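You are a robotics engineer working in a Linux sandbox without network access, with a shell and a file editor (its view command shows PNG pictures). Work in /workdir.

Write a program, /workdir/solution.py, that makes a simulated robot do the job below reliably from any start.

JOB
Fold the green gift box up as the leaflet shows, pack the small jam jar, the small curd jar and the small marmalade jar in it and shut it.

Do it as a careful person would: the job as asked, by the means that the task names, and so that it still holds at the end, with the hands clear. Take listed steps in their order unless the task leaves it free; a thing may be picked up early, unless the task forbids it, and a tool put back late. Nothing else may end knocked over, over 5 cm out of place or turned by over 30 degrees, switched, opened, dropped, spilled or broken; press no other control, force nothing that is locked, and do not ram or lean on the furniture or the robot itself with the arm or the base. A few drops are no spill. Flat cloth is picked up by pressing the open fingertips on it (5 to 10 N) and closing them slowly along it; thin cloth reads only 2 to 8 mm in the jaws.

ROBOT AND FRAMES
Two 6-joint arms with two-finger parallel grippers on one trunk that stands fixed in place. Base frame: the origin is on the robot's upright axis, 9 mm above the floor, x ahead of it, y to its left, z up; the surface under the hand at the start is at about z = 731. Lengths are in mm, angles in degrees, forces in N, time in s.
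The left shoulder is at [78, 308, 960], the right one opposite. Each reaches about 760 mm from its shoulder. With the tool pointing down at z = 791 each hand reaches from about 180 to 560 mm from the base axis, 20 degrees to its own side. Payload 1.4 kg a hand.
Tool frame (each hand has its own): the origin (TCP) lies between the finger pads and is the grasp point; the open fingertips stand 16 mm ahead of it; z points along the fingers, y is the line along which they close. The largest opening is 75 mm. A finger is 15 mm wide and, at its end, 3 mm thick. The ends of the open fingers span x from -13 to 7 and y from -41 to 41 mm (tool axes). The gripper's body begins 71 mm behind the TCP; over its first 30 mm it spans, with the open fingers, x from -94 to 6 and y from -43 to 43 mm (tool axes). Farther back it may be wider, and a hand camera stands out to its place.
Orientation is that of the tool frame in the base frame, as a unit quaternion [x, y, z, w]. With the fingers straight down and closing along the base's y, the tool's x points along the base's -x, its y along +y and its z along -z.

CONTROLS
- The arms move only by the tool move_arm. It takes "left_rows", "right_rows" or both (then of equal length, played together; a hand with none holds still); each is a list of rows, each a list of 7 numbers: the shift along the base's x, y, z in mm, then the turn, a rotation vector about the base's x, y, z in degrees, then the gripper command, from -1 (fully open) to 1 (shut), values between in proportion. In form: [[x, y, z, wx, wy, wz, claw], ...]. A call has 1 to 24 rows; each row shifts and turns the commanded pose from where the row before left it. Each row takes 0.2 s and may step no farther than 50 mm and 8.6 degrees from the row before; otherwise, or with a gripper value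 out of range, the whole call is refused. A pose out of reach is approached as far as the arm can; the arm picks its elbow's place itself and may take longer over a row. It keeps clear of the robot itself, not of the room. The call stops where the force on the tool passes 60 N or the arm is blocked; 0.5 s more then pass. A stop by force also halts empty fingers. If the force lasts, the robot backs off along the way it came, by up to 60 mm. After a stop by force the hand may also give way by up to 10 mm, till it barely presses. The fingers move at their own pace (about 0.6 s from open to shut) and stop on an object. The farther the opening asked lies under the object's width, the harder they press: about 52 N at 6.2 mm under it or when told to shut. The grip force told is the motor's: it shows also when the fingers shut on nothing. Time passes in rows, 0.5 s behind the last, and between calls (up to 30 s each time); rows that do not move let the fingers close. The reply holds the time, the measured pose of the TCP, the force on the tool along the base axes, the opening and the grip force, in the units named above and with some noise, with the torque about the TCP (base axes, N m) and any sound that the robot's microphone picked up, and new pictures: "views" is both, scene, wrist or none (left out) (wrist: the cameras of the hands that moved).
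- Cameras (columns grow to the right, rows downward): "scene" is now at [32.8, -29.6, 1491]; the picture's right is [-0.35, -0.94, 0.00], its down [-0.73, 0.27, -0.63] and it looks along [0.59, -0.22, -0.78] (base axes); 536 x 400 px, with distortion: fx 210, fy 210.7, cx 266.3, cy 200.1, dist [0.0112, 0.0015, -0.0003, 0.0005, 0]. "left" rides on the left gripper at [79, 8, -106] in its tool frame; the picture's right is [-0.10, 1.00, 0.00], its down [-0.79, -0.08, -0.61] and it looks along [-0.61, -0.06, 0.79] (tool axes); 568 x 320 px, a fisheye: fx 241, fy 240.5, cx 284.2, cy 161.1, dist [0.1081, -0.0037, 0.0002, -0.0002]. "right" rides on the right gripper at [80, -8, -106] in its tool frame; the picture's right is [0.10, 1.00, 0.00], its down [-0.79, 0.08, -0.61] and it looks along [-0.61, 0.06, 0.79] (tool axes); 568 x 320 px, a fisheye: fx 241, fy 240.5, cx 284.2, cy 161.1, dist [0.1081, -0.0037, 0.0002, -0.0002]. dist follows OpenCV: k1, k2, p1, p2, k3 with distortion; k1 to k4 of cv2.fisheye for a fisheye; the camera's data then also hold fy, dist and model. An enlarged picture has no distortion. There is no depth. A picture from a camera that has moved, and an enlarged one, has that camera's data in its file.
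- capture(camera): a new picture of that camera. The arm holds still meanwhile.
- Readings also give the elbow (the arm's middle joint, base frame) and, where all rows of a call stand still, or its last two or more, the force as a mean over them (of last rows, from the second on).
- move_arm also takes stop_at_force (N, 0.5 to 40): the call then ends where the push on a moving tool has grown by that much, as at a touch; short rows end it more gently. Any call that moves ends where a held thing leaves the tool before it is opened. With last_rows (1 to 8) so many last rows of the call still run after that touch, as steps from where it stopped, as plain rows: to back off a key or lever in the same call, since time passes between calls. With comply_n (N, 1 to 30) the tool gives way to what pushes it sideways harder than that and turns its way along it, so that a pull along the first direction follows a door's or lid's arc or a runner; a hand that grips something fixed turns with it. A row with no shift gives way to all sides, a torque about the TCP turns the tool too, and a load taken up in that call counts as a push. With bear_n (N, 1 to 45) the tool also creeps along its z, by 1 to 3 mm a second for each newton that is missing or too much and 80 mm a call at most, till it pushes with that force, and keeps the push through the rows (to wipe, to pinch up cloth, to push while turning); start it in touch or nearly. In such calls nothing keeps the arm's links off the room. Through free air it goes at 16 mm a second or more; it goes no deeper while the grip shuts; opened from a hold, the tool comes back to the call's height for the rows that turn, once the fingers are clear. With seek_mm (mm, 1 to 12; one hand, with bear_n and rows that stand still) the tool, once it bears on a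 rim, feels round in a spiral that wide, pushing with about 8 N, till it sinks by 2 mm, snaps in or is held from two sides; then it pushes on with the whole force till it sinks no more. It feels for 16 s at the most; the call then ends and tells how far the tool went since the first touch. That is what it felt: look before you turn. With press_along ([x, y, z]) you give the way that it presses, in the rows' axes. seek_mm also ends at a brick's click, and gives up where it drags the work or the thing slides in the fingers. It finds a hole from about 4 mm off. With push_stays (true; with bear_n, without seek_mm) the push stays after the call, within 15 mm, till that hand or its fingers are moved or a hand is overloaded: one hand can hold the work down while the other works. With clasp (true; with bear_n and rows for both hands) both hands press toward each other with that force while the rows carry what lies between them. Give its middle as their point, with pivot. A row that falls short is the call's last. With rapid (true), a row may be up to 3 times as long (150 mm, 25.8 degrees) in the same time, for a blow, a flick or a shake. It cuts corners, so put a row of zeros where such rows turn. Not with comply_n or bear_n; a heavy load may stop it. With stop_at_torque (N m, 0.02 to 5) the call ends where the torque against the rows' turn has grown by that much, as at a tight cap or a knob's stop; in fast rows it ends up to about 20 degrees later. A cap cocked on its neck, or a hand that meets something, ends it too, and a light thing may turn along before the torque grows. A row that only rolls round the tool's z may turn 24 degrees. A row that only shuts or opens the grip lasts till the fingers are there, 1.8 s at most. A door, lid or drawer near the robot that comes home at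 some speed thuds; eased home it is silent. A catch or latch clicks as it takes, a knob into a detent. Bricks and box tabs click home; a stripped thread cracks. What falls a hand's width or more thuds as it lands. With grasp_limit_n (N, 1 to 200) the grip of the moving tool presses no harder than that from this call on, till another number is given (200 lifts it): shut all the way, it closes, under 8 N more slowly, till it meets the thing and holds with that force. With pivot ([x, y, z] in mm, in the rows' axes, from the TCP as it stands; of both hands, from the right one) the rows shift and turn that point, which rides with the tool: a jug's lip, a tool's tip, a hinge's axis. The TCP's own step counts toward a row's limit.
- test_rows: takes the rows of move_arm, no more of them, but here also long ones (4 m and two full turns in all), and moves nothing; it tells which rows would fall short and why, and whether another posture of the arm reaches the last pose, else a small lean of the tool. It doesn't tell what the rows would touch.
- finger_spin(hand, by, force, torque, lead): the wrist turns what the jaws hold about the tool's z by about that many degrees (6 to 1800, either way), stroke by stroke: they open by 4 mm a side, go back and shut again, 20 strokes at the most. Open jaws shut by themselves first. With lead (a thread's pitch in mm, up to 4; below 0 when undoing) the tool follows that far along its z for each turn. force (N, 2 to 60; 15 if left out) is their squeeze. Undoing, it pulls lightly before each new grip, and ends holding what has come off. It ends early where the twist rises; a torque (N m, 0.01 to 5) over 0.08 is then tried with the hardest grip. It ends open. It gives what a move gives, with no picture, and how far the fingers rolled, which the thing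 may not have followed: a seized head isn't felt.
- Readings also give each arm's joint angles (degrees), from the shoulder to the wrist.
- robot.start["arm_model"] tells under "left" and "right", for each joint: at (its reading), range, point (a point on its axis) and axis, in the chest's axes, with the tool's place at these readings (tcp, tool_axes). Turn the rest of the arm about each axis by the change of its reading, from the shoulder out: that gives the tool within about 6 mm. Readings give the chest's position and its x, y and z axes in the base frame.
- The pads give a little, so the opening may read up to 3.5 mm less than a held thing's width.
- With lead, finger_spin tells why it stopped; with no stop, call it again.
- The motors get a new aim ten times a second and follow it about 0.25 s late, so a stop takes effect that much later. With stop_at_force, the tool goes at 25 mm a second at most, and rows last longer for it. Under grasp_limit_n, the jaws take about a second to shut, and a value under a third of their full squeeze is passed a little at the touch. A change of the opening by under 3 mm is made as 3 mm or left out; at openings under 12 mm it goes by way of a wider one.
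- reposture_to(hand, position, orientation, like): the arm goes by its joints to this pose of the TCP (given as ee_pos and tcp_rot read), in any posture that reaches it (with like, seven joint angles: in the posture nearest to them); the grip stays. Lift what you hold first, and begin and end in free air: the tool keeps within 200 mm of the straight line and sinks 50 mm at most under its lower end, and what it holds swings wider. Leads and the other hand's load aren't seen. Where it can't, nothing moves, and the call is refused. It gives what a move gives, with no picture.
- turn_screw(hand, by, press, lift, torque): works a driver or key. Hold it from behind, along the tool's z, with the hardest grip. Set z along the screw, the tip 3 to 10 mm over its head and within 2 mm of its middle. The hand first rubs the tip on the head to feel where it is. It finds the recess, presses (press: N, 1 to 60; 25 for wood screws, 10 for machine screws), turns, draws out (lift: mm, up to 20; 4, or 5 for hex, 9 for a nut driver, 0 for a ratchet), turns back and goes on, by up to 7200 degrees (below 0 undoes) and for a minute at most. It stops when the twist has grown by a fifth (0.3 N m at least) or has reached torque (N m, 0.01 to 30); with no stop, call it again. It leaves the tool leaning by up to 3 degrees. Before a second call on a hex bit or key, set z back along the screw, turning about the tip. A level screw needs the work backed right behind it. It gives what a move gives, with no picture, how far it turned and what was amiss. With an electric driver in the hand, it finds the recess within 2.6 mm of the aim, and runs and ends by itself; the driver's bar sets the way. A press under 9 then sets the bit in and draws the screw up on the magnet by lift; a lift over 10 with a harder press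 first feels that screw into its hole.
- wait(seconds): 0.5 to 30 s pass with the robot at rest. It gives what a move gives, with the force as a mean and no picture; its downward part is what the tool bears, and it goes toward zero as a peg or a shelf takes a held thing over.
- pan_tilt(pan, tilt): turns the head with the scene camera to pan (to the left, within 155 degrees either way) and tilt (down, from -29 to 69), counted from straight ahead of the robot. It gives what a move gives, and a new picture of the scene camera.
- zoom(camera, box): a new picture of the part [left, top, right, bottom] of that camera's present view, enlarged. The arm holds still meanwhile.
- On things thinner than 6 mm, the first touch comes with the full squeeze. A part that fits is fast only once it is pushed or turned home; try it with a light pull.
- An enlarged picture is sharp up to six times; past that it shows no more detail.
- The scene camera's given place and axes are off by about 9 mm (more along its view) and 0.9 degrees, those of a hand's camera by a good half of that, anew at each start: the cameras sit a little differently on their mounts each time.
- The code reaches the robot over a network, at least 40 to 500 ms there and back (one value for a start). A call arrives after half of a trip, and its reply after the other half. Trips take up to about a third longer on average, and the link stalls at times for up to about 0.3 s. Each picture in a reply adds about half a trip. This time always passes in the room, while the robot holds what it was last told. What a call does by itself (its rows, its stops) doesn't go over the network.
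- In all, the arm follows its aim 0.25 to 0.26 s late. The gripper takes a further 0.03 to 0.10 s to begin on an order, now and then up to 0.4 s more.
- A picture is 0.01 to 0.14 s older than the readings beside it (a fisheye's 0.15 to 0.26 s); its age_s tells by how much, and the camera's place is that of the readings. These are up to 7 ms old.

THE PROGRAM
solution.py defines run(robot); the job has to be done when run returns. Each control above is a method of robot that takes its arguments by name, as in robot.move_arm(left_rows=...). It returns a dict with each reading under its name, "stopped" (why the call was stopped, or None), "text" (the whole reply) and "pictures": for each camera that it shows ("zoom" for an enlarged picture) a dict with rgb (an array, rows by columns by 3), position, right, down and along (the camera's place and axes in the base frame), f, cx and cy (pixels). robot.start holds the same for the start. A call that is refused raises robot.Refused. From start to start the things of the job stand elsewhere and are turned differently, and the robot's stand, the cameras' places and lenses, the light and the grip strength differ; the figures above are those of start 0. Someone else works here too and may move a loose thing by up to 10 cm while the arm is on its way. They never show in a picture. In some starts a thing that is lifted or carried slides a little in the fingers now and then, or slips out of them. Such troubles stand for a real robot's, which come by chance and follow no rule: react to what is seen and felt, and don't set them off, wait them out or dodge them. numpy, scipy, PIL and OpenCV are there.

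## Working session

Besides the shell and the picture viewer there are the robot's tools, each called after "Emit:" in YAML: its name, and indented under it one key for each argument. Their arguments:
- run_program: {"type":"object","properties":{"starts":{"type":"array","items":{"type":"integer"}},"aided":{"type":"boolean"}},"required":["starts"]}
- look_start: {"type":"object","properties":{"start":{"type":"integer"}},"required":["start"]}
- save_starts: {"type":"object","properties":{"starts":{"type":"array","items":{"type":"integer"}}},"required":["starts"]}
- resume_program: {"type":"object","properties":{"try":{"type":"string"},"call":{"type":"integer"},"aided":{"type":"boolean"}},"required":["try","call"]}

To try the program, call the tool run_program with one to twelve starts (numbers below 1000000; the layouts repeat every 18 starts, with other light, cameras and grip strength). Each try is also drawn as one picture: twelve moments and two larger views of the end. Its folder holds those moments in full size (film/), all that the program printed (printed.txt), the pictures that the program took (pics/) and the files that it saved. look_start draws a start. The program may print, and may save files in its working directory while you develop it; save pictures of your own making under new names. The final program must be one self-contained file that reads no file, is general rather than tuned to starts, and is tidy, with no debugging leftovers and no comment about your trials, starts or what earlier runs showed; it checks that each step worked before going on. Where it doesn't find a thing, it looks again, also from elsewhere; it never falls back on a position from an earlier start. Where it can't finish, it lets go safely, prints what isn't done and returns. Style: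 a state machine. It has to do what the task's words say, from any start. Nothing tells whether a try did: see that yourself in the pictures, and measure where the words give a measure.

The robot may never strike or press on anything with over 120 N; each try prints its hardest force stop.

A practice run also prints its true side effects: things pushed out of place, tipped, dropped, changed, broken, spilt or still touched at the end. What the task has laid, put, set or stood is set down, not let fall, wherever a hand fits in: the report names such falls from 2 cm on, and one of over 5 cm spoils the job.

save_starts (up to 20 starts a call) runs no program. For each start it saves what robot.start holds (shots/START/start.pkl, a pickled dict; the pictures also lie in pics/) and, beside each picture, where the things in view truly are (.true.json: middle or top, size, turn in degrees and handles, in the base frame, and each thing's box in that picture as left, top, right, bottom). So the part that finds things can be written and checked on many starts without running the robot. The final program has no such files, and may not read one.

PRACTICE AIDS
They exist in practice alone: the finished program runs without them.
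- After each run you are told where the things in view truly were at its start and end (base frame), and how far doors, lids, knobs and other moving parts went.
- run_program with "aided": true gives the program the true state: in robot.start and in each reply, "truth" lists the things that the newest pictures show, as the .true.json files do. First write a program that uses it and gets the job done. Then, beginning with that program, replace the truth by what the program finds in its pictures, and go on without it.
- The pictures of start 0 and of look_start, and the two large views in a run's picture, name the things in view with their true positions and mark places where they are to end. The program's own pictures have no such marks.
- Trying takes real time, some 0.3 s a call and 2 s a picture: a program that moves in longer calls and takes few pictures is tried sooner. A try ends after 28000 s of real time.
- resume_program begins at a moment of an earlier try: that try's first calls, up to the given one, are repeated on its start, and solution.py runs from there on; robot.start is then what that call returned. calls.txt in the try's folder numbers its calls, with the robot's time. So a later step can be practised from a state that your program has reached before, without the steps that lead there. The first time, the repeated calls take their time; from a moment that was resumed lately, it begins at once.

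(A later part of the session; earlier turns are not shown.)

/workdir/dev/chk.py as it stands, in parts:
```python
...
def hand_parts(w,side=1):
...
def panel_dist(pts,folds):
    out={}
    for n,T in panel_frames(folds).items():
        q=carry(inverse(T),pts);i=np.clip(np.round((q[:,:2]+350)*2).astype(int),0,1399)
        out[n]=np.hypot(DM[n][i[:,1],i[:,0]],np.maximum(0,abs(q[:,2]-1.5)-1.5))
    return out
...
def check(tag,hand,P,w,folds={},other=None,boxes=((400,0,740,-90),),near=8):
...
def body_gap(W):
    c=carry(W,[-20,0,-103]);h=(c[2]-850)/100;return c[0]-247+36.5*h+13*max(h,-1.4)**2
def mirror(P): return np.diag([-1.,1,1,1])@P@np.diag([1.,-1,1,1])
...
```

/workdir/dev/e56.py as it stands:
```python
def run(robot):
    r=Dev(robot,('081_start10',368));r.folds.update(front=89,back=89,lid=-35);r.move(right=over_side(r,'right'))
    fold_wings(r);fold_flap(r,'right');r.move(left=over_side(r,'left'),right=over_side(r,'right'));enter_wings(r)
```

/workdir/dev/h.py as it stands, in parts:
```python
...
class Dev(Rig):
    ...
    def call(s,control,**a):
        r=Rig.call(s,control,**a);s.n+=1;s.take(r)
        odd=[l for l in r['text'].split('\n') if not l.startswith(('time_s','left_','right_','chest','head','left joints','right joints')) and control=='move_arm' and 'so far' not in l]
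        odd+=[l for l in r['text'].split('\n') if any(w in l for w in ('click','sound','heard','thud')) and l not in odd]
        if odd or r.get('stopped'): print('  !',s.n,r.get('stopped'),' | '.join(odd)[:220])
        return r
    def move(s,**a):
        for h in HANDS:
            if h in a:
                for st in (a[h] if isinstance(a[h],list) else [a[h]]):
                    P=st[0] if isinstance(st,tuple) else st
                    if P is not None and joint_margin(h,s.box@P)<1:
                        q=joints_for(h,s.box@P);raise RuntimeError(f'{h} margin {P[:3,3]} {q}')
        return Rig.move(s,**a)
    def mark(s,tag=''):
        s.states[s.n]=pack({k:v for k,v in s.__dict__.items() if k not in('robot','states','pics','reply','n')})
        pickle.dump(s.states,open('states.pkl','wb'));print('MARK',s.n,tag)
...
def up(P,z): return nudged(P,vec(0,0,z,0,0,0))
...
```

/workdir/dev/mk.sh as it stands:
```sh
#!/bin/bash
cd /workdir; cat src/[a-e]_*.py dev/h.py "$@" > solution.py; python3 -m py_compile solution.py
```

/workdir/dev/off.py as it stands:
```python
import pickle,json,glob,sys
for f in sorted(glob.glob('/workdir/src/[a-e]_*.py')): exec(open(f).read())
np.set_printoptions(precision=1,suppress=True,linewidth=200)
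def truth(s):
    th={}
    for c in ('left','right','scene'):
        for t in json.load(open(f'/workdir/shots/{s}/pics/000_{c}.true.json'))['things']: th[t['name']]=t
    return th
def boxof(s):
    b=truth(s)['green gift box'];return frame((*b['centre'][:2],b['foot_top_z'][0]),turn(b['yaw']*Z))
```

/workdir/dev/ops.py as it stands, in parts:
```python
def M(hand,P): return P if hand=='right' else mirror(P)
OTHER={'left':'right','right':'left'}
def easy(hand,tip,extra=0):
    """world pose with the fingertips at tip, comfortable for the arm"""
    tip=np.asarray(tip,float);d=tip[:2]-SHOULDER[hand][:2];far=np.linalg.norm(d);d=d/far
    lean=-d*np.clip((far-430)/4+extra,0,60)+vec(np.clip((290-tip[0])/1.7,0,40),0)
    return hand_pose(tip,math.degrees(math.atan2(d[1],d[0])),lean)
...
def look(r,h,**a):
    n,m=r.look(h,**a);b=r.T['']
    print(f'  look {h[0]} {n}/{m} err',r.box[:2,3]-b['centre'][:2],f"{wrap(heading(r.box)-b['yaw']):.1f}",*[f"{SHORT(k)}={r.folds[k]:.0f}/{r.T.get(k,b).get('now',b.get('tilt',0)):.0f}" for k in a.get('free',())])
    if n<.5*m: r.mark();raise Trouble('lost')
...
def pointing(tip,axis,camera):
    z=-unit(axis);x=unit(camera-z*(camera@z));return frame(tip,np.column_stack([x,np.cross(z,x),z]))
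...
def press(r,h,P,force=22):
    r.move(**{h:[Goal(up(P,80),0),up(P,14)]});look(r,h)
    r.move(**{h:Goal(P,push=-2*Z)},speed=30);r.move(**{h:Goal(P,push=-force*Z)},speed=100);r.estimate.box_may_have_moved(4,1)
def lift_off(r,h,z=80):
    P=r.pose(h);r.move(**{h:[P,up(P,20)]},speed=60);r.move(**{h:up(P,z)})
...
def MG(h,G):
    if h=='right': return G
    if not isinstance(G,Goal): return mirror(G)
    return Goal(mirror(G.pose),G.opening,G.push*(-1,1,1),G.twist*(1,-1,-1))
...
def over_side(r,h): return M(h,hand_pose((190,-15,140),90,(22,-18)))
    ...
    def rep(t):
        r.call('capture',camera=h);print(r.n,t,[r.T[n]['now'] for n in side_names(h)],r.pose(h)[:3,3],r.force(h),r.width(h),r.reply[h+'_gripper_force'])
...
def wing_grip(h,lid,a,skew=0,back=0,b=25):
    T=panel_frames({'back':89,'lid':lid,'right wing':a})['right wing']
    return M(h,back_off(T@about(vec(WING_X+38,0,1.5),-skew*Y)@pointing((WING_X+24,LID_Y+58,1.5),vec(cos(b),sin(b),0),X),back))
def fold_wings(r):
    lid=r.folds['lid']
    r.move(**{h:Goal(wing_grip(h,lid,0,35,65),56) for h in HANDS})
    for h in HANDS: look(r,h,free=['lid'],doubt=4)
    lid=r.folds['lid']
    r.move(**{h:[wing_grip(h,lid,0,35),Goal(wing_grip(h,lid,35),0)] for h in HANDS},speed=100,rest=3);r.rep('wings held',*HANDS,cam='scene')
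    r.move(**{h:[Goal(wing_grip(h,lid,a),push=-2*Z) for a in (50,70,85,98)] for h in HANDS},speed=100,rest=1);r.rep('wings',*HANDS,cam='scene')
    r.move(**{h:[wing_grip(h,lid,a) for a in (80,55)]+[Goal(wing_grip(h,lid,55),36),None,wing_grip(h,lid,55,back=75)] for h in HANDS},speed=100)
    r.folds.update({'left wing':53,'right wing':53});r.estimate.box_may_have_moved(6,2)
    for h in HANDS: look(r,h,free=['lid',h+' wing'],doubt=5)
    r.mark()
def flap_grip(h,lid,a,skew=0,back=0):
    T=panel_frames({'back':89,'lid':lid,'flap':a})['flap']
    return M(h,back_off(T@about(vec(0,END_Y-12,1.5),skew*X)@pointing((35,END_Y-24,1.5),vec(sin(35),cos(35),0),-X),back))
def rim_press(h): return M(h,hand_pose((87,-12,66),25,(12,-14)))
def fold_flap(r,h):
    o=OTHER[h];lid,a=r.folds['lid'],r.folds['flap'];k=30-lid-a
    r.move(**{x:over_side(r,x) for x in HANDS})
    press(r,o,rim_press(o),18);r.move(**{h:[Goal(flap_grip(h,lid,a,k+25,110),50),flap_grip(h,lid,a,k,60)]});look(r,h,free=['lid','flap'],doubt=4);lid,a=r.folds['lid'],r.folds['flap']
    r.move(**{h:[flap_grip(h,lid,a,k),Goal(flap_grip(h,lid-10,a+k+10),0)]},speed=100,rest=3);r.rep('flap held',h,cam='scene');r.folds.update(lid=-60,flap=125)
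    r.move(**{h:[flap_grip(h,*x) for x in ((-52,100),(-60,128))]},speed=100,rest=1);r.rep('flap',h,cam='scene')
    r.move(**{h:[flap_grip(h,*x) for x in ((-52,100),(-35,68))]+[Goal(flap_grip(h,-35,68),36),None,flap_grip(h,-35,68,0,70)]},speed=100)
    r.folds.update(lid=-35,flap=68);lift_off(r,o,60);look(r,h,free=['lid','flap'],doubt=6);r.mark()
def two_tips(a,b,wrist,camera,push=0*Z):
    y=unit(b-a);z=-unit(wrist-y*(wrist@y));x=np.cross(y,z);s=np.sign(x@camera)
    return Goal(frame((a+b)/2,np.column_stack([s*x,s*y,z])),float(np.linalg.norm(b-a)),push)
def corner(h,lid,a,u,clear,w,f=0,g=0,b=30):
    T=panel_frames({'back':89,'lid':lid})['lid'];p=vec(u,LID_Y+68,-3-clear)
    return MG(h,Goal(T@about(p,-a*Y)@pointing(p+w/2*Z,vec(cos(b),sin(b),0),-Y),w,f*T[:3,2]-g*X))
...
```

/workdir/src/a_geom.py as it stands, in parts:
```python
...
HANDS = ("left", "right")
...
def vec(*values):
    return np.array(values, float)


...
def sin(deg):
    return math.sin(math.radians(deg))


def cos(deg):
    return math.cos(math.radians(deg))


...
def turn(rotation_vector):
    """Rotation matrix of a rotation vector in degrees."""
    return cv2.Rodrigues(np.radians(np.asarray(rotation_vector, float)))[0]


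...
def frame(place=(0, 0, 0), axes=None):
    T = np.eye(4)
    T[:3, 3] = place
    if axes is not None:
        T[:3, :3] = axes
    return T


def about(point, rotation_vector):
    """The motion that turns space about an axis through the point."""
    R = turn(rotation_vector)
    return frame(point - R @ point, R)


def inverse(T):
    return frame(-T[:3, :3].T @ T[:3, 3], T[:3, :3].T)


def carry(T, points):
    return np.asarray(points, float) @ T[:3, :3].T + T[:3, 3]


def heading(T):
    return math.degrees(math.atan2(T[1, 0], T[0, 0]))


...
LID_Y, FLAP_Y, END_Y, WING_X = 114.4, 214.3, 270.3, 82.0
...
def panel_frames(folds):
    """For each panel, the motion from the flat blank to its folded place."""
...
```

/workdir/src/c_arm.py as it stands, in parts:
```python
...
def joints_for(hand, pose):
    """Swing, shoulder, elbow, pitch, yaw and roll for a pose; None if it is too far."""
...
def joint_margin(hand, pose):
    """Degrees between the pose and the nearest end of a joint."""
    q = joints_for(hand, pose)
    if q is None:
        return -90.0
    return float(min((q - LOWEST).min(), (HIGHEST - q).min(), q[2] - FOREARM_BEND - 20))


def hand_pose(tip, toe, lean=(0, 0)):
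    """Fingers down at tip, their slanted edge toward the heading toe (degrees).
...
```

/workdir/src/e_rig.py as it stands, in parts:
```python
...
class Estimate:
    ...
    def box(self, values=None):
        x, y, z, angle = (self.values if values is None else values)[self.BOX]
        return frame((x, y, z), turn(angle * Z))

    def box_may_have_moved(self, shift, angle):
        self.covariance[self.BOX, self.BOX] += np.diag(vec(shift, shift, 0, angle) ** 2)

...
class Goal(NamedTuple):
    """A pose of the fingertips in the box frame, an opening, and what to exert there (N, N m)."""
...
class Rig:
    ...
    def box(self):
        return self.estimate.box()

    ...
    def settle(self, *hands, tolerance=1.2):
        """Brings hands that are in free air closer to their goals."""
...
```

```bash
cd /workdir && python3 - <<'E'
s=open('dev/ops.py').read()
s=s.replace("pointing((35,END_Y-24,1.5),vec(sin(35),cos(35),0),-X)","pointing((25,END_Y-24,1.5),vec(sin(25),cos(25),0),X)")
s=s.replace("((-52,100),(-35,68))]+[Goal(flap_grip(h,-35,68),36),None,flap_grip(h,-35,68,0,70)]","((-52,100),(-35,68),(-10,64),(16,58),(2,62))]+[Goal(flap_grip(h,2,62),36),None,flap_grip(h,2,62,0,40),up(flap_grip(h,2,62,-15,40),35)]").replace("r.folds.update(lid=-35,flap=68)","r.folds.update(lid=0,flap=64)")
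s=s[:s.index("def corner")]
s+='''def corner(h,lid,a,u,clear,w,f=0,g=0,b=38):
    T=panel_frames({'back':89,'lid':lid})['lid'];p=vec(u,LID_Y+66,-3-clear)
    return MG(h,Goal(T@about(p,-a*Y)@pointing(p+w/2*Z,vec(cos(b),sin(b),0),Y),w,f*T[:3,2]-g*X))
def enter_wings(r):
    lid=r.folds['lid']
    r.move(**{h:corner(h,lid,-10,180,5,48) for h in HANDS})
    for h in HANDS: look(r,h,free=['lid',h+' wing'],doubt=4)
    lid=r.folds['lid']
    for x in [(lid,-10,125,12,46),(lid,-10,66,7,46,0,2),(20,-10,66,0,42,1.2,2),(42,-18,62,0,40,1.7,1.5),(55,-35,60,0,50,1.7,0,32),(76,-50,58,0,62,1.7,0,25)]:
        r.move(**{h:corner(h,*x) for h in HANDS},speed=80,rest=1);r.folds.update({'lid':x[0],'left wing':105 if x[0]<50 else 88,'right wing':105 if x[0]<50 else 88});r.rep(f'{x}',*HANDS,cam='scene')
    r.move(**{h:[corner(h,58,-45,58,0,62),corner(h,38,-40,58,4,62),corner(h,38,-30,160,30,62)] for h in HANDS});r.folds['lid']=40;r.estimate.box_may_have_moved(8,3)
    for h in HANDS: look(r,h,free=['lid','flap'],doubt=6)
    r.mark()
'''
open('dev/ops.py','w').write(s)
E
dev/mk.sh dev/ops.py dev/e56.py && python3 dev/dry.py 2>&1| cut -c1-260
```

```text
  ~~ fold_wings 372 [-102.   76.  119.] [102.  76. 119.] l.f+:lw 1, r.f-:rw 1
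  ~~ fold_wings 374 [-79.  68. 125.] [ 79.  68. 125.] .hands 31
  ~~ aims 375 39 [-83.5  58.2 113. ] [ 85.   59.6 112.4]
MARK 379 
  ~~ fold_flap 386 [ 25. 111. 160.] r.f-:flap 0
  ~~ fold_flap 388 [ 25. 111. 125.] r.f+:flap 1, r.f-:flap 1, .hands 2
  ~~ aims 389 19 [-133.5  -70.7   10.9] [ 26.  114.2 113.1]
  ~~ fold_flap 390 [ 42.  -6. 235.] r.f+:flap 2, r.f-:flap 3, .hands 1
  ~~ aims 391 17 [-133.5  -70.7   10.9] [ 44.6  -2.4 232.9]
  ~~ lift_off 391 [-87. -12.  86.] .hands 41
  ~~ aims 392 41 [-88.5  -9.4  89.2] [ 44.6  -2.4 232.9]
  ~~ lift_off 392 [-87. -12. 126.] .hands 26
  ~~ aims 393 29 [-88.8 -10.1 129.5] [ 44.6  -2.4 232.9]
MARK 394 
  ~~ aims 395 36 [-189.9  -22.1  141.3] [191.4 -17.1 138.7]
  ~~ enter_wings 402 [-70.  16. 122.] [ 70.  16. 122.] l.f-:lid 1, l.f-:lw 0, r.f+:lid 1, r.f+:rw 0
  ~~ enter_wings 404 [-68.  -2. 105.] [ 68.  -2. 105.] l.f-:lid 0, l.f-:lw 0, r.f+:lid 0, r.f+:rw 0
  ~~ enter_wings 406 [-74. -10.  90.] [ 74. -10.  90.] l.f-:lid 0, l.f-:lw 0, r.f+:lid 0, r.f+:rw 0
  ~~ enter_wings 408 [-82. -15.  67.] [ 82. -15.  67.] l.f-:lid 0, l.f-:flap 6, l.f-:lw 1, r.f+:lid 0, r.f+:flap 6, r.f+:rw 1
MARK 413 
calls to 413
```

```bash
cd /workdir && cat > /tmp/s.py <<'E'
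exec(open('/workdir/dev/chk.py').read())
from scipy.spatial import cKDTree
def back_off(P,d): return P@frame((0,0,-d))
B=frame((410,0,740),turn(-90*Z));pts=np.concatenate(list(hand_parts(3).values()));ptsL=np.concatenate(list(hand_parts(3,-1).values()))
def FG(u,s,sg,lid,a,skew=0,back=0):
    T=panel_frames({'back':89,'lid':lid,'flap':a})['flap']
    return back_off(T@about(vec(0,END_Y-12,1.5),skew*X)@pointing((u,END_Y-24,1.5),vec(sin(s),cos(s),0),sg*X),back)
H={k:mirror(hand_pose((87,-12,66),*k)) for k in ((25,(12,-14)),(25,(25,-5)),(50,(25,-5)),(10,(28,0)))}
for k,P in H.items(): check(str(k),'left',P,0,{'back':89,'lid':0,'left wing':53},boxes=((410,0,740,-90),))
for sg in (1,-1):
  for u in (15,35,50):
    for s in (15,25,35,45):
        st=[(-35,20,45,60),(-35,20,45,0),(-52,100),(-60,128),(-35,68),(-10,64),(16,58)]
        Ps=[FG(u,s,sg,*x) for x in st]
        d=min(v.min() for x,P in zip(st,Ps) for k,v in panel_dist(carry(P,pts),{'back':89,'front':89,'right outer':90,'right top':90,'right inner':90,'lid':x[0],'flap':x[1],'right wing':53,'left wing':53}).items() if k not in('flap',))
        print(sg,u,s,'jm',round(min(joint_margin('right',B@P) for P in Ps)),'gap',round(min(body_gap(B@P) for P in Ps)),'box',round(d),'hands',[round(min(cKDTree(carry(Q,ptsL)).query(carry(P,pts))[0].min() for P in Ps)) for Q in H.values()])
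E
python3 /tmp/s.py
```

```text
(25, (12, -14)) [-87. -12.  66.] m 29/157 | 
(25, (25, -5)) [-87. -12.  66.] m 34/169 | f-:lw 4@60
(50, (25, -5)) [-87. -12.  66.] m 58/177 | f-:lw 0@48
(10, (28, 0)) [-87. -12.  66.] m 22/170 | f-:lw 1@66, body:lw 7
1 15 15 jm 35 gap 103 box 20 hands [1, 1, 3, 1]
1 15 25 jm 30 gap 105 box 19 hands [1, 2, 29, 3]
1 15 35 jm 23 gap 110 box 18 hands [2, 22, 55, 28]
1 15 45 jm 17 gap 117 box 18 hands [23, 54, 80, 58]
1 35 15 jm 33 gap 103 box 20 hands [1, 1, 17, 2]
1 35 25 jm 26 gap 105 box 19 hands [1, 15, 47, 15]
1 35 35 jm 21 gap 110 box 18 hands [15, 41, 72, 47]
1 35 45 jm 15 gap 117 box 15 hands [43, 74, 99, 77]
1 50 15 jm 29 gap 103 box 20 hands [2, 6, 32, 3]
1 50 25 jm 23 gap 105 box 19 hands [3, 28, 61, 30]
1 50 35 jm 18 gap 110 box 18 hands [27, 56, 85, 62]
1 50 45 jm 14 gap 117 box 9 hands [57, 89, 113, 92]
-1 15 15 jm 4 gap 111 box 17 hands [7, 10, 36, 5]
-1 15 25 jm 7 gap 118 box 2 hands [12, 28, 58, 21]
-1 15 35 jm 9 gap 128 box 0 hands [30, 52, 82, 44]
-1 15 45 jm 10 gap 139 box 0 hands [53, 73, 100, 70]
-1 35 15 jm 6 gap 111 box 7 hands [14, 23, 48, 19]
-1 35 25 jm 9 gap 118 box 0 hands [22, 46, 73, 38]
-1 35 35 jm 11 gap 128 box 0 hands [46, 68, 97, 63]
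-1 35 45 jm 12 gap 139 box 0 hands [68, 91, 120, 89]
-1 50 15 jm 8 gap 111 box 2 hands [21, 35, 58, 30]
-1 50 25 jm 11 gap 118 box 0 hands [34, 60, 84, 51]
-1 50 35 jm 13 gap 128 box 0 hands [58, 81, 110, 77]
-1 50 45 jm 13 gap 139 box 0 hands [80, 105, 134, 102]
```

```bash
cd /workdir && python3 - <<'E'
s=open('dev/ops.py').read()
s=s.replace("pointing((25,END_Y-24,1.5),vec(sin(25),cos(25),0),X)","pointing((40,END_Y-24,1.5),vec(sin(42),cos(42),0),X)").replace("hand_pose((87,-12,66),25,(12,-14))","hand_pose((87,-14,66),25,(18,-12))")
s+='''def pack_jar(r,h,p,slot):
    P=inverse(r.box)@easy(h,vec(*p,r.box[2,3]+20),5)
    r.move(**{h:[Goal(up(P,110),75),P]});r.settle(h);r.move(**{h:Goal(P,0)},grasp_limit_n=20,rest=5)
    toe=heading(P)+180;Q=frame(vec(*slot,23.5),turn(((180 if h=='right' else 0)-toe)*Z)@P[:3,:3])
    r.move(**{h:[up(P,100),up(Q,90)]});look(r,h);r.move(**{h:up(Q,50)});r.settle(h);r.move(**{h:Goal(Q,push=-Z)},speed=50);r.rep('placed',h,cam=h)
    r.move(**{h:[Goal(Q,52),None,None,up(Q,110),over_side(r,h)]},grasp_limit_n=200)
def tuck_goal(h,lid,a,w=0,clear=0,f=0,g=0):
    F=panel_frames({'back':89,'lid':lid,'flap':a})
    p,q=carry(F['lid'],(20,LID_Y+72,-3-clear)),carry(F['flap'],(20,FLAP_Y+28,-1))
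    if w: q=p+w*vec(0,-cos(12),-sin(12))
    return MG(h,two_tips(p,q,vec(.25,0,1),X,f*F['lid'][:3,2]+g*F['flap'][:3,2]))
def tuck(r,h):
    o=OTHER[h];r.move(**{x:over_side(r,x) for x in HANDS})
    press(r,o,M(o,hand_pose((89,-22,66),25,(22,-10))),16)
    G=tuck_goal(h,r.folds['lid'],r.folds['flap']);r.move(**{h:G._replace(pose=back_off(G.pose,55))});look(r,h,free=['lid','flap'],doubt=4);lid,a=r.folds['lid'],r.folds['flap']
    for x in [(lid,a),(lid+3,95,0,0,.5,2),(48,120,0,0,1,5),(66,116,0,0,3,5),(76,100,52,0,3),(90,90,52,0,4),(91,90,52,0,14)]:
        r.move(**{h:tuck_goal(h,*x)},speed=60,rest=2);r.folds.update(lid=x[0],flap=x[1]);r.rep(f'{x}',h,cam='scene')
    r.mark();lift_off(r,h,80);r.rep('released',h,cam='scene');lift_off(r,o,80);r.call('wait',seconds=20);r.rep('end',cam='scene');r.mark()
'''
open('dev/ops.py','w').write(s)
E
cat > dev/e56.py <<'E'
def run(robot):
    r=Dev(robot,('081_start10',368));r.folds.update(front=89,back=89,lid=-35);r.move(right=over_side(r,'right'))
    pack_jar(r,'left',(418,444),(0,9));pack_jar(r,'left',(500,449),(-49,-5));pack_jar(r,'right',(460,-416),(49,-5));r.mark()
    fold_wings(r);fold_flap(r,'right');r.move(left=over_side(r,'left'),right=over_side(r,'right'));enter_wings(r);tuck(r,'right')
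E
dev/mk.sh dev/ops.py dev/e56.py && python3 dev/dry.py 2>&1| cut -c1-260 | grep -v "wings"
```

```text
  ~~ pack_jar 371 [  0.   9. 114.] l.jm 10, .hands 44
  ~~ pack_jar 373 [ 0.  9. 74.] .hands 44
  ~~ pack_jar 374 [ 0.  9. 24.] .hands 44
  ~~ pack_jar 376 [-190.  -15.  140.] l.jm 5, l.f+:back 3, l.f+:lid 3, .hands 44
MARK 393 
  ~~ aims 399 40 [-83.6  57.7 113.2] [ 85.1  58.7 112.4]
MARK 403 
  ~~ fold_flap 410 [ 40. 110. 161.] r.f-:flap 0
  ~~ fold_flap 412 [ 40. 111. 125.] r.f+:flap 1, r.f-:flap 1
  ~~ fold_flap 414 [ 67.  -2. 231.] r.f+:flap 1, r.f-:flap 2
MARK 418 
MARK 437 
Traceback (most recent call last):
  File "/workdir/dev/dry.py", line 73, in <module>
    G['run'](mock);print('calls to',mock.r.n)
    ~~~~~~~~^^^^^^
  File "solution.py", line 1104, in run
  File "solution.py", line 1097, in tuck
    G=tuck_goal(h,r.folds['lid'],r.folds['flap']);r.move(**{h:G._replace(pose=back_off(G.pose,55))});look(r,h,free=['lid','flap'],doubt=4);lid,a=r.folds['lid'],r.folds['flap']
                                                  ~~~~~~^^^^^^^^^^^^^^^^^^^^^^^^^^^^^^^^^^^^^^^^^^^^
  File "solution.py", line 780, in move
    q=joints_for(h,s.box@P);raise RuntimeError(f'{h} margin {P[:3,3]} {q}')
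                            ^^^^^^^^^^^^^^^^^^^^^^^^^^^^^^^^^^^^^^^^^^^^^^^
RuntimeError: right margin [ 33.9   1.6 181.4] None
```

```bash
cd /workdir && python3 - <<'E'
s=open('dev/ops.py').read()
s=s.replace("    if w: q=p+w*vec(0,-cos(12),-sin(12))","    if w>0: q=p+w*vec(0,-cos(12),-sin(12))\n    if w<0: p=q+w*vec(0,-cos(25),-sin(25))")
s=s.replace("G=tuck_goal(h,r.folds['lid'],r.folds['flap'])","G=tuck_goal(h,r.folds['lid'],r.folds['flap'],-40)").replace("[(lid,a),(lid+3,95,0,0,.5,2),","[(lid,a,-40),(lid+3,95,-40,0,0,2),")
s=s.replace("(76,-50,58,0,62,1.7,0,25)","(72,-50,58,0,62,1.7,0,25)")
open('dev/ops.py','w').write(s)
E
dev/mk.sh dev/ops.py dev/e56.py && python3 dev/dry.py 2>&1| cut -c1-260 | grep -A20 "MARK 437"
```

```text
MARK 437 
  ~~ tuck 444 [ 20. -20. 146.] .hands 4
  ~~ aims 445 42 [-130.3  -65.6   13.7] [ 27.1 -19.9 138.2]
  ~~ tuck 446 [ 20. -17. 128.] .hands 1
  ~~ aims 447 24 [-130.3  -65.6   13.7] [ 28.8 -12.9 118.6]
  ~~ tuck 448 [ 20. -13. 111.] .hands 1
  ~~ aims 449 22 [-130.3  -65.6   13.7] [ 25.6   8.4 111.7]
  ~~ tuck 450 [ 20. -25.  89.] r.f-:lid 0, r.f-:flap 0, .hands 1
  ~~ aims 451 14 [-130.3  -65.6   13.7] [ 29.3 -15.6  84.8]
  ~~ tuck 452 [ 20. -41.  82.] .hands 1
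  ~~ aims 453 13 [-130.3  -65.6   13.7] [ 32.8 -54.9  67.6]
  ~~ tuck 454 [ 20. -45.  65.] .hands 1
  ~~ aims 455 11 [-130.3  -65.6   13.7] [ 35.  -58.2  46.4]
  ~~ tuck 456 [ 20. -45.  63.] .hands 1
  ~~ aims 457 1 [-130.3  -65.6   13.7] [ 56.2 -83.4  19.4]
MARK 458 
  ~~ lift_off 458 [ 20. -45.  83.] .hands 1
  ~~ aims 459 1 [-130.3  -65.6   13.7] [ 24.6 -45.6  84. ]
  ~~ lift_off 459 [ 20. -45. 143.] .hands 1
  ~~ aims 460 24 [-130.3  -65.6   13.7] [ 25.4 -45.7 144.4]
  ~~ lift_off 461 [-89. -22.  86.] .hands 2
```

```bash
cd /workdir && python3 - <<'E'
s=open('dev/ops.py').read()
s=s.replace("(20,LID_Y+72","(40,LID_Y+72").replace("(20,FLAP_Y+28","(40,FLAP_Y+28").replace("vec(.25,0,1)","vec(.45,0,1)").replace("hand_pose((89,-22,66),25,(22,-10))","hand_pose((90,-10,66),70,(20,-8))")
s=s.replace("r.rep('released',h,cam='scene');","r.rep('released',h,cam='scene');r.move(**{h:over_side(r,h)});")
open('dev/ops.py','w').write(s)
E
dev/mk.sh dev/ops.py dev/e56.py && python3 dev/dry.py 2>&1| cut -c1-260 | grep -A20 "MARK 437"
```

```text
MARK 437 
  ~~ press 440 [-90. -10.  66.] l.f-:lw 6
  ~~ press 441 [-90. -10.  66.] l.f-:lw 6
  ~~ tuck 446 [ 40. -16. 129.] r.f+:flap 4
  ~~ tuck 448 [ 40. -13. 111.] r.f+:flap 5
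  ~~ tuck 450 [ 40. -25.  89.] r.f-:lid 0, r.f-:flap 0
MARK 458 
MARK 466 
calls to 466
```

Emit:
resume_program:
  try: "081_start10"
  call: 368
  aided: true

```text
start 10: the program crashed; ended at 713 s after 51 calls; force stops 0; side effects: preserves box right dust is still touched; preserves box left dust is still touched; picture: runs/083_start10/film.png
truly, at the start (base frame, mm): green gift box middle [378.0, 13.0, 750.0], turned -66.0 degrees; small jam jar middle [547.0, 221.0, 768.0], turned -179.0 degrees; green gift box inside top [381.0, 14.0, 751.0], turned -66.0 degrees; small curd jar middle [448.0, 307.0, 768.0], turned 30.0 degrees; small marmalade jar middle [609.0, -188.0, 768.0], turned 60.0 degrees; green gift box right front ear middle [350.0, -124.0, 750.0], turned to -0.0 degrees (shut 90.0, open 0.0); green gift box front wall middle [302.0, -22.0, 750.0], turned to 0.0 degrees (shut 90.0, open 0.0); green gift box right outer wall middle [429.0, -101.0, 750.0], turned to -0.0 degrees (shut 90.0, open 0.0); green gift box right wall top middle [444.0, -133.0, 750.0], turned to -0.0 degrees (shut 90.0, open 0.0); green gift box right inner wall middle [458.0, -164.0, 750.0], turned to -0.0 degrees (shut 90.0, open 0.0); green gift box right back ear middle [498.0, -56.0, 750.0], turned to 0.0 degrees (shut 90.0, open 0.0); green gift box left front ear middle [257.0, 81.0, 750.0], turned to -0.0 degrees (shut 90.0, open 0.0); green gift box back wall middle [454.0, 47.0, 750.0], turned to -0.0 degrees (shut 90.0, open 0.0); green gift box left outer wall middle [326.0, 126.0, 750.0], turned to -0.0 degrees (shut 90.0, open 0.0); green gift box left wall top middle [312.0, 158.0, 750.0], turned to -0.0 degrees (shut 90.0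, open 0.0); green gift box left back ear middle [406.0, 149.0, 750.0], turned to 0.0 degrees (shut 90.0, open 0.0)
truly, at the end (base frame, mm): green gift box middle [405.0, 10.0, 750.0], turned -91.0 degrees; small jam jar middle [395.0, 57.0, 771.0], turned 100.0 degrees; green gift box inside top [409.0, 10.0, 751.0], turned -91.0 degrees; small curd jar middle [412.0, 14.0, 771.0], turned -83.0 degrees; small marmalade jar middle [396.0, -37.0, 771.0], turned 100.0 degrees; green gift box right lid wing middle [467.0, -75.0, 866.0], turned to 87.0 degrees (shut 90.0, open 0.0); green gift box left lid wing middle [471.0, 91.0, 866.0], turned to 89.1 degrees (shut 90.0, open 0.0); green gift box lid middle [487.0, 8.0, 852.0], turned to -36.6 degrees (shut 90.0, open 0.0); green gift box right wall top middle [403.0, -80.0, 812.0], turned to 94.0 degrees (shut 90.0, open 0.0); green gift box left wall top middle [407.0, 100.0, 812.0], turned to 93.4 degrees (shut 90.0, open 0.0); green gift box tuck flap middle [525.0, 7.0, 919.0], turned to 20.1 degrees (shut 90.0, open 0.0); green gift box right back ear middle [432.0, -81.0, 780.0], turned to 89.4 degrees (shut 90.0, open 0.0); green gift box left back ear middle [436.0, 100.0, 780.0], turned to 89.4 degrees (shut 90.0, open 0.0); green gift box right inner wall middle [403.0, -76.0, 781.0], turned to 85.3 degrees (shut 90.0, open 0.0); green gift box right outer wall middle [403.0, -83.0, 781.0], turned to 89.6 degrees (shut 90.0, open 0.0); green gift box left inner wall middle [407.0, 96.0, 782.0], turned to 86.0 degrees (shut 90.0, open 0.0)
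truly, parts that move: green gift box right front ear turns from 90 (shut) to 0 (open) degrees: -0 at the start, -0 to 90.4 on the way, 89.4 at the end; green gift box front wall turns from 90 (shut) to 0 (open) degrees: 0 at the start, 0 to 90.8 on the way, 89.4 at the end; green gift box right outer wall turns from 90 (shut) to 0 (open) degrees: -0 at the start, -0 to 90.1 on the way, 89.6 at the end; green gift box right wall top turns from 90 (shut) to 0 (open) degrees: -0 at the start, -0 to 99 on the way, 94 at the end; green gift box right inner wall turns from 90 (shut) to 0 (open) degrees: -0 at the start, -0 to 112 on the way, 85.3 at the end; green gift box right back ear turns from 90 (shut) to 0 (open) degrees: 0 at the start, 0 to 95.1 on the way, 89.4 at the end; green gift box left front ear turns from 90 (shut) to 0 (open) degrees: -0 at the start, -0 to 92.9 on the way, 89.4 at the end; green gift box back wall turns from 90 (shut) to 0 (open) degrees: -0 at the start, -0 to 89.3 on the way, 89.3 at the end
  look l 83/101 err [ 4.7 -0.2] -0.8
380 placed L[-0.8  7.7 21.2] F[-1.  0. -1.] w43 box 404 9 750 -90  back=89 front=89 li=86 ri=85 lbe=89 lo=90 lt=93 rbe=89 lfe=89 ro=90 rt=94
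  look l 171/214 err [ 4.3 -0.2] -0.7
396 placed L[-52.2  -9.3  21. ] F[-0.  0. -2.] w42 box 404 9 750 -90  li=86 lo=90 lfe=89 lt=93 lbe=89 front=89 back=89 lid=-35 rt=94 ri=85
  look r 173/195 err [ 3.9 -0.1] -0.6
412 placed R[55.4 -6.7 26. ] F[-0.  1. -3.] w42 box 405 9 750 -90  ri=85 ro=90 rt=94 rfe=89 front=89 back=89 lid=-35 lt=93 li=86
MARK 413 
  look l 148/165 err [ 2.9 -0. ] -0.6 lid=-33/-35
  look r 153/184 err [ 2.9 -0.1] -0.6 lid=-34/-35
418 wings held L[-102.5   78.1  123.2] F[-0.  0. -2.] w2 R[103.2  73.7 122. ] F[ 1. -0. -2.] w2 box 404 10 750 -91  rw=34 lw=36 rt=94 lt=93 rbe=89 lbe=89 lid=-37 ro=90 ri=85 lo=90 li=86
  ! 419 stopped in row 12 (left hand): the arm was blocked (arm near the other arm); the commanded pose is now the measured one stopped in row 12 (left hand): the arm was blocked (arm near the other arm); the commanded pose is now the measured one
Traceback (most recent call last):
  File "solution.py", line 1105, in run
    fold_wings(r);fold_flap(r,'right');r.move(left=over_side(r,'left'),right=over_side(r,'right'));enter_wings(r);tuck(r,'right')
    ~~~~~~~~~~^^^
  File "solution.py", line 1050, in fold_wings
    r.move(**{h:[Goal(wing_grip(h,lid,a),push=-2*Z) for a in (50,70,85,98)] for h in HANDS},speed=100,rest=1);r.rep('wings',*HANDS,cam='scene')
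    ~~~~~~^^^^^^^^^^^^^^^^^^^^^^^^^^^^^^^^^^^^^^^^^^^^^^^^^^^^^^^^^^^^^^^^^^^^^^^^^^^^^^^^^^^^^^^^^^^^^^^^^^^
  File "solution.py", line 781, in move
    return Rig.move(s,**a)
           ~~~~~~~~^^^^^^^
  File "solution.py", line 697, in move
    raise Trouble(f"a move was stopped: {reply['stopped'] or 'out of reach'}")
<run_path>.Trouble: a move was stopped: stopped in row 12 (left hand): the arm was blocked (arm near the other arm); the commanded pose is now the measured one
```

```bash
cd /workdir && python3 - <<'E'
s=open('dev/ops.py').read()
s=s.replace("""r.move(**{h:[Goal(wing_grip(h,lid,a),push=-2*Z) for a in (50,70,85,98)] for h in HANDS},speed=100,rest=1)""","""r.move(**{h:[Goal(wing_grip(h,lid,a),push=-2*Z) for a in A] for h,A in zip(HANDS,((60,85,112,112,85,58,55,55,58),(35,35,35,35,60,85,112,112,85)))},speed=100)""")
s=s.replace("[wing_grip(h,lid,a) for a in (80,55)]+","[wing_grip(h,lid,57)]+").replace("{'left wing':53,'right wing':53}","{'left wing':57,'right wing':57}")
open('dev/ops.py','w').write(s)
E
cat > dev/e57.py <<'E'
def run(robot):
    r=Dev(robot,('083_start10',413))
    fold_wings(r);fold_flap(r,'right');r.move(left=over_side(r,'left'),right=over_side(r,'right'));enter_wings(r);tuck(r,'right')
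E
dev/mk.sh dev/ops.py dev/e57.py && python3 dev/dry.py 2>&1| cut -c1-260 | grep -E "jm|gap|aims|hands|Err"
```

```text
(no output)
```

Emit:
resume_program:
  try: "083_start10"
  call: 413
  aided: true

```text
start 10: the program crashed; ended at 768 s after 28 calls; force stops 0; side effects: none; picture: runs/084_start10/film.png
truly, at the start (base frame, mm): green gift box middle [378.0, 13.0, 750.0], turned -66.0 degrees; small jam jar middle [547.0, 221.0, 768.0], turned -179.0 degrees; green gift box inside top [381.0, 14.0, 751.0], turned -66.0 degrees; small curd jar middle [448.0, 307.0, 768.0], turned 30.0 degrees; small marmalade jar middle [609.0, -188.0, 768.0], turned 60.0 degrees; green gift box right front ear middle [350.0, -124.0, 750.0], turned to -0.0 degrees (shut 90.0, open 0.0); green gift box front wall middle [302.0, -22.0, 750.0], turned to 0.0 degrees (shut 90.0, open 0.0); green gift box right outer wall middle [429.0, -101.0, 750.0], turned to -0.0 degrees (shut 90.0, open 0.0); green gift box right wall top middle [444.0, -133.0, 750.0], turned to -0.0 degrees (shut 90.0, open 0.0); green gift box right inner wall middle [458.0, -164.0, 750.0], turned to -0.0 degrees (shut 90.0, open 0.0); green gift box right back ear middle [498.0, -56.0, 750.0], turned to 0.0 degrees (shut 90.0, open 0.0); green gift box left front ear middle [257.0, 81.0, 750.0], turned to -0.0 degrees (shut 90.0, open 0.0); green gift box back wall middle [454.0, 47.0, 750.0], turned to -0.0 degrees (shut 90.0, open 0.0); green gift box left outer wall middle [326.0, 126.0, 750.0], turned to -0.0 degrees (shut 90.0, open 0.0); green gift box left wall top middle [312.0, 158.0, 750.0], turned to -0.0 degrees (shut 90.0, open 0.0); green gift box left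 back ear middle [406.0, 149.0, 750.0], turned to 0.0 degrees (shut 90.0, open 0.0)
truly, at the end (base frame, mm): green gift box middle [408.0, 10.0, 750.0], turned -91.0 degrees; small jam jar middle [395.0, 57.0, 771.0], turned 101.0 degrees; green gift box inside top [412.0, 10.0, 751.0], turned -91.0 degrees; small curd jar middle [410.0, 14.0, 771.0], turned -80.0 degrees; small marmalade jar middle [397.0, -38.0, 771.0], turned 101.0 degrees; green gift box right lid wing middle [449.0, -86.0, 865.0], turned to 53.4 degrees (shut 90.0, open 0.0); green gift box left lid wing middle [451.0, 106.0, 865.0], turned to 53.8 degrees (shut 90.0, open 0.0); green gift box right wall top middle [407.0, -80.0, 812.0], turned to 94.0 degrees (shut 90.0, open 0.0); green gift box left wall top middle [409.0, 101.0, 812.0], turned to 93.4 degrees (shut 90.0, open 0.0); green gift box right outer wall middle [407.0, -83.0, 781.0], turned to 89.6 degrees (shut 90.0, open 0.0); green gift box left outer wall middle [409.0, 104.0, 781.0], turned to 89.6 degrees (shut 90.0, open 0.0); green gift box right inner wall middle [407.0, -76.0, 781.0], turned to 85.3 degrees (shut 90.0, open 0.0); green gift box left inner wall middle [409.0, 97.0, 782.0], turned to 86.0 degrees (shut 90.0, open 0.0); green gift box right front ear middle [378.0, -79.0, 780.0], turned to 89.4 degrees (shut 90.0, open 0.0); green gift box left front ear middle [380.0, 101.0, 780.0], turned to 89.4 degrees (shut 90.0, open 0.0); green gift box lid middle [468.0, 10.0, 862.0], turned to -11.6 degrees (shut 90.0, open 0.0)
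truly, parts that move: green gift box right front ear turns from 90 (shut) to 0 (open) degrees: -0 at the start, -0 to 89.4 on the way, 89.4 at the end; green gift box front wall turns from 90 (shut) to 0 (open) degrees: 0 at the start, 0 to 89.5 on the way, 89.5 at the end; green gift box right outer wall turns from 90 (shut) to 0 (open) degrees: -0 at the start, -0 to 89.6 on the way, 89.6 at the end; green gift box right wall top turns from 90 (shut) to 0 (open) degrees: -0 at the start, -0 to 94 on the way, 94 at the end; green gift box right inner wall turns from 90 (shut) to 0 (open) degrees: -0 at the start, -0 to 85.3 on the way, 85.3 at the end; green gift box right back ear turns from 90 (shut) to 0 (open) degrees: 0 at the start, 0 to 89.5 on the way, 89.5 at the end; green gift box left front ear turns from 90 (shut) to 0 (open) degrees: -0 at the start, -0 to 90 on the way, 89.4 at the end; green gift box back wall turns from 90 (shut) to 0 (open) degrees: -0 at the start, -0 to 90.8 on the way, 90.7 at the end
  look l 144/159 err [ 3. -0.] -0.6 lid=-34/-35
  look r 156/181 err [ 2.9 -0.1] -0.6 lid=-34/-35
418 wings held L[-102.8   80.1  124.1] F[-1. -1. -2.] w2 R[102.1  75.2 123.3] F[ 1. -0. -2.] w2 box 406 11 750 -90  lw=35 rw=35 rt=94 lt=93 rbe=89 lbe=89 lid=-37 ro=90 ri=85 lo=90 flap=20
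421 wings L[-95.6  75.2 128.5] F[-0. -1. -3.] w2 R[ 83.3  66.2 130.5] F[-0.  0. -3.] w2 box 406 11 750 -91  lw=59 rw=84 rt=94 lid=-37 lt=93 flap=20 rbe=90 lbe=89 ri=85 ro=90 lo=90
  look l 170/214 err [ 5.4 -0.9] -1.2 lid=-37/-37 lw=54/54
  look r 193/232 err [ 4.3 -0.2] -1.0 lid=-38/-37 rw=54/54
MARK 424 
  look l 173/185 err [ 3.1 -0.1] -1.0
  look r 251/296 err [2.3 0.7] -1.0 lid=-38/-37 flap=23/20
433 flap held R[ 36.3 110.6 168.7] F[-2.  2. -2.] w2 box 412 11 750 -88  lt=93 lo=90 li=86 flap=79 rw=53 lid=-45 lw=54 front=89 back=88 rt=94 ri=85
435 flap R[ 37.  106.9 130.3] F[-2.  6. -2.] w2 box 412 11 750 -88  lt=93 lo=90 li=86 rw=53 flap=127 lid=-58 lw=54 front=89 rt=94 back=88 ri=85
  look r 219/237 err [2.1 1.6] -0.1 lid=-6/-12 flap=64/67
MARK 439 
  ! 441 None left hand out of reach, approached as far as the arm can: row 15 (row 15: joint 4 at its end (1 is at the shoulder); short by 4.0 mm and 3.0 degrees)
Traceback (most recent call last):
  File "solution.py", line 1104, in run
    fold_wings(r);fold_flap(r,'right');r.move(left=over_side(r,'left'),right=over_side(r,'right'));enter_wings(r);tuck(r,'right')
                                                                                                   ~~~~~~~~~~~^^^
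  File "solution.py", line 1075, in enter_wings
    r.move(**{h:corner(h,lid,-10,180,5,48) for h in HANDS})
    ~~~~~~^^^^^^^^^^^^^^^^^^^^^^^^^^^^^^^^^^^^^^^^^^^^^^^^^
  File "solution.py", line 781, in move
    return Rig.move(s,**a)
           ~~~~~~~~^^^^^^^
  File "solution.py", line 697, in move
    raise Trouble(f"a move was stopped: {reply['stopped'] or 'out of reach'}")
<run_path>.Trouble: a move was stopped: out of reach
```

```bash
cd /workdir && cat > /tmp/s.py <<'E'
exec(open('/workdir/dev/chk.py').read())
def C(lid,a,b,u,w=46,clear=8):
    T=panel_frames({'back':89,'lid':lid})['lid'];p=vec(u,LID_Y+66,-3-clear)
    return T@about(p,-a*Y)@pointing(p+w/2*Z,vec(cos(b),sin(b),0),Y)
for x in (370,390,410):
  B=frame((x,-8,735),turn(-90*Z))
  for lid in (-20,-12,0):
    for u in (150,66):
      print('x',x,'lid',lid,'u',u,end=' | ')
      for a in (0,-5,-10,-15):
        best=max((joint_margin('right',B@C(lid,a,b,u)),b) for b in range(20,60,5))
        print(f'a{a}: {best[0]:3.0f}@{best[1]:<3}',end=' ')
      print(joints_for('right',B@C(lid,-5,45,u)))
E
python3 /tmp/s.py
```

```text
x 370 lid -20 u 150 | a0:  18@30  a-5:   8@40  a-10:   1@50  a-15:  -5@55  [ -2.6  52.7  75.5  80.  -43.6  79.7]
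x 370 lid -20 u 66 | a0:  15@40  a-5:  26@30  a-10:  14@30  a-15:   2@40  [  8.7  50.4  78.7  68.5 -48.   94.7]
x 370 lid -12 u 150 | a0:  28@30  a-5:  20@45  a-10:  13@55  a-15:   8@55  [ -2.7  45.1  87.   68.4 -43.9  79.3]
x 370 lid -12 u 66 | a0:  15@40  a-5:  25@30  a-10:  26@30  a-15:  16@45  [  9.1  42.8  90.3  55.7 -46.9  95.7]
x 370 lid 0 u 150 | a0:  34@40  a-5:  37@45  a-10:  32@55  a-15:  26@55  [ -3.   35.1 102.6  51.2 -44.4  78.8]
x 370 lid 0 u 66 | a0:  14@35  a-5:  24@30  a-10:  32@35  a-15:  35@45  [ 10.   32.9 106.1  37.  -45.   97. ]
x 390 lid -20 u 150 | a0:  14@25  a-5:   4@40  a-10:  -4@50  a-15: -12@55  [ -2.5  57.5  66.3  84.3 -43.7  79.9]
x 390 lid -20 u 66 | a0:  16@40  a-5:  23@30  a-10:   9@30  a-15:  -4@40  [  8.3  55.   69.8  73.1 -47.9  94.1]
x 390 lid -12 u 150 | a0:  25@30  a-5:  16@45  a-10:  10@55  a-15:   3@55  [ -2.6  49.2  79.3  71.8 -43.9  79.5]
x 390 lid -12 u 66 | a0:  15@40  a-5:  26@30  a-10:  22@30  a-15:  11@45  [  8.7  46.9  82.8  59.6 -46.8  95.1]
x 390 lid 0 u 150 | a0:  34@40  a-5:  35@50  a-10:  29@55  a-15:  23@55  [ -2.8  38.7  96.3  53.8 -44.4  79. ]
x 390 lid 0 u 66 | a0:  14@35  a-5:  25@30  a-10:  33@35  a-15:  31@50  [  9.5  36.6  99.8  40.2 -45.   96.3]
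x 410 lid -20 u 150 | a0:  11@25  a-5:  -1@40  a-10: -12@45  a-15: -90@55  [ -2.4  63.1  55.3  89.6 -43.7  80. ]
x 410 lid -20 u 66 | a0:  17@40  a-5:  20@25  a-10:   2@30  a-15: -14@35  [  7.9  60.4  59.4  78.4 -47.8  93.6]
x 410 lid -12 u 150 | a0:  22@30  a-5:  12@45  a-10:   5@55  a-15:  -2@55  [ -2.5  53.7  70.8  75.8 -44.   79.7]
x 410 lid -12 u 66 | a0:  16@40  a-5:  26@30  a-10:  17@30  a-15:   5@45  [  8.3  51.3  74.5  63.8 -46.8  94.6]
x 410 lid 0 u 150 | a0:  34@40  a-5:  32@50  a-10:  26@55  a-15:  20@55  [ -2.7  42.5  89.5  56.6 -44.4  79.2]
x 410 lid 0 u 66 | a0:  15@35  a-5:  25@30  a-10:  33@35  a-15:  28@50  [  9.   40.4  93.1  43.5 -45.   95.7]
```

```bash
cd /workdir && python3 - <<'E'
s=open('dev/ops.py').read()
s=s.replace("f=0,g=0,b=38):","f=0,g=0,b=33):").replace("corner(h,lid,-10,180,5,48)","up(corner(h,lid,2,165,8,48).pose,15)").replace("r.move(**{h:up(corner(h,lid,2,165,8,48).pose,15)","r.move(**{h:Goal(up(corner(h,lid,2,165,8,48).pose,15),46)").replace("[(lid,-10,125,12,46),(lid,-10,66,7,46,0,2),","[(lid,0,125,12,46),(lid,-5,68,7,46,0,2),")
open('dev/ops.py','w').write(s)
E
cat > dev/e57.py <<'E'
def run(robot):
    r=Dev(robot,('084_start10',439))
    r.move(left=over_side(r,'left'),right=over_side(r,'right'));enter_wings(r);tuck(r,'right')
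E
dev/mk.sh dev/ops.py dev/e57.py && python3 dev/dry.py 2>&1| cut -c1-260 | grep -E "jm|gap|aims|hands|Err"
```

```text
(no output)
```

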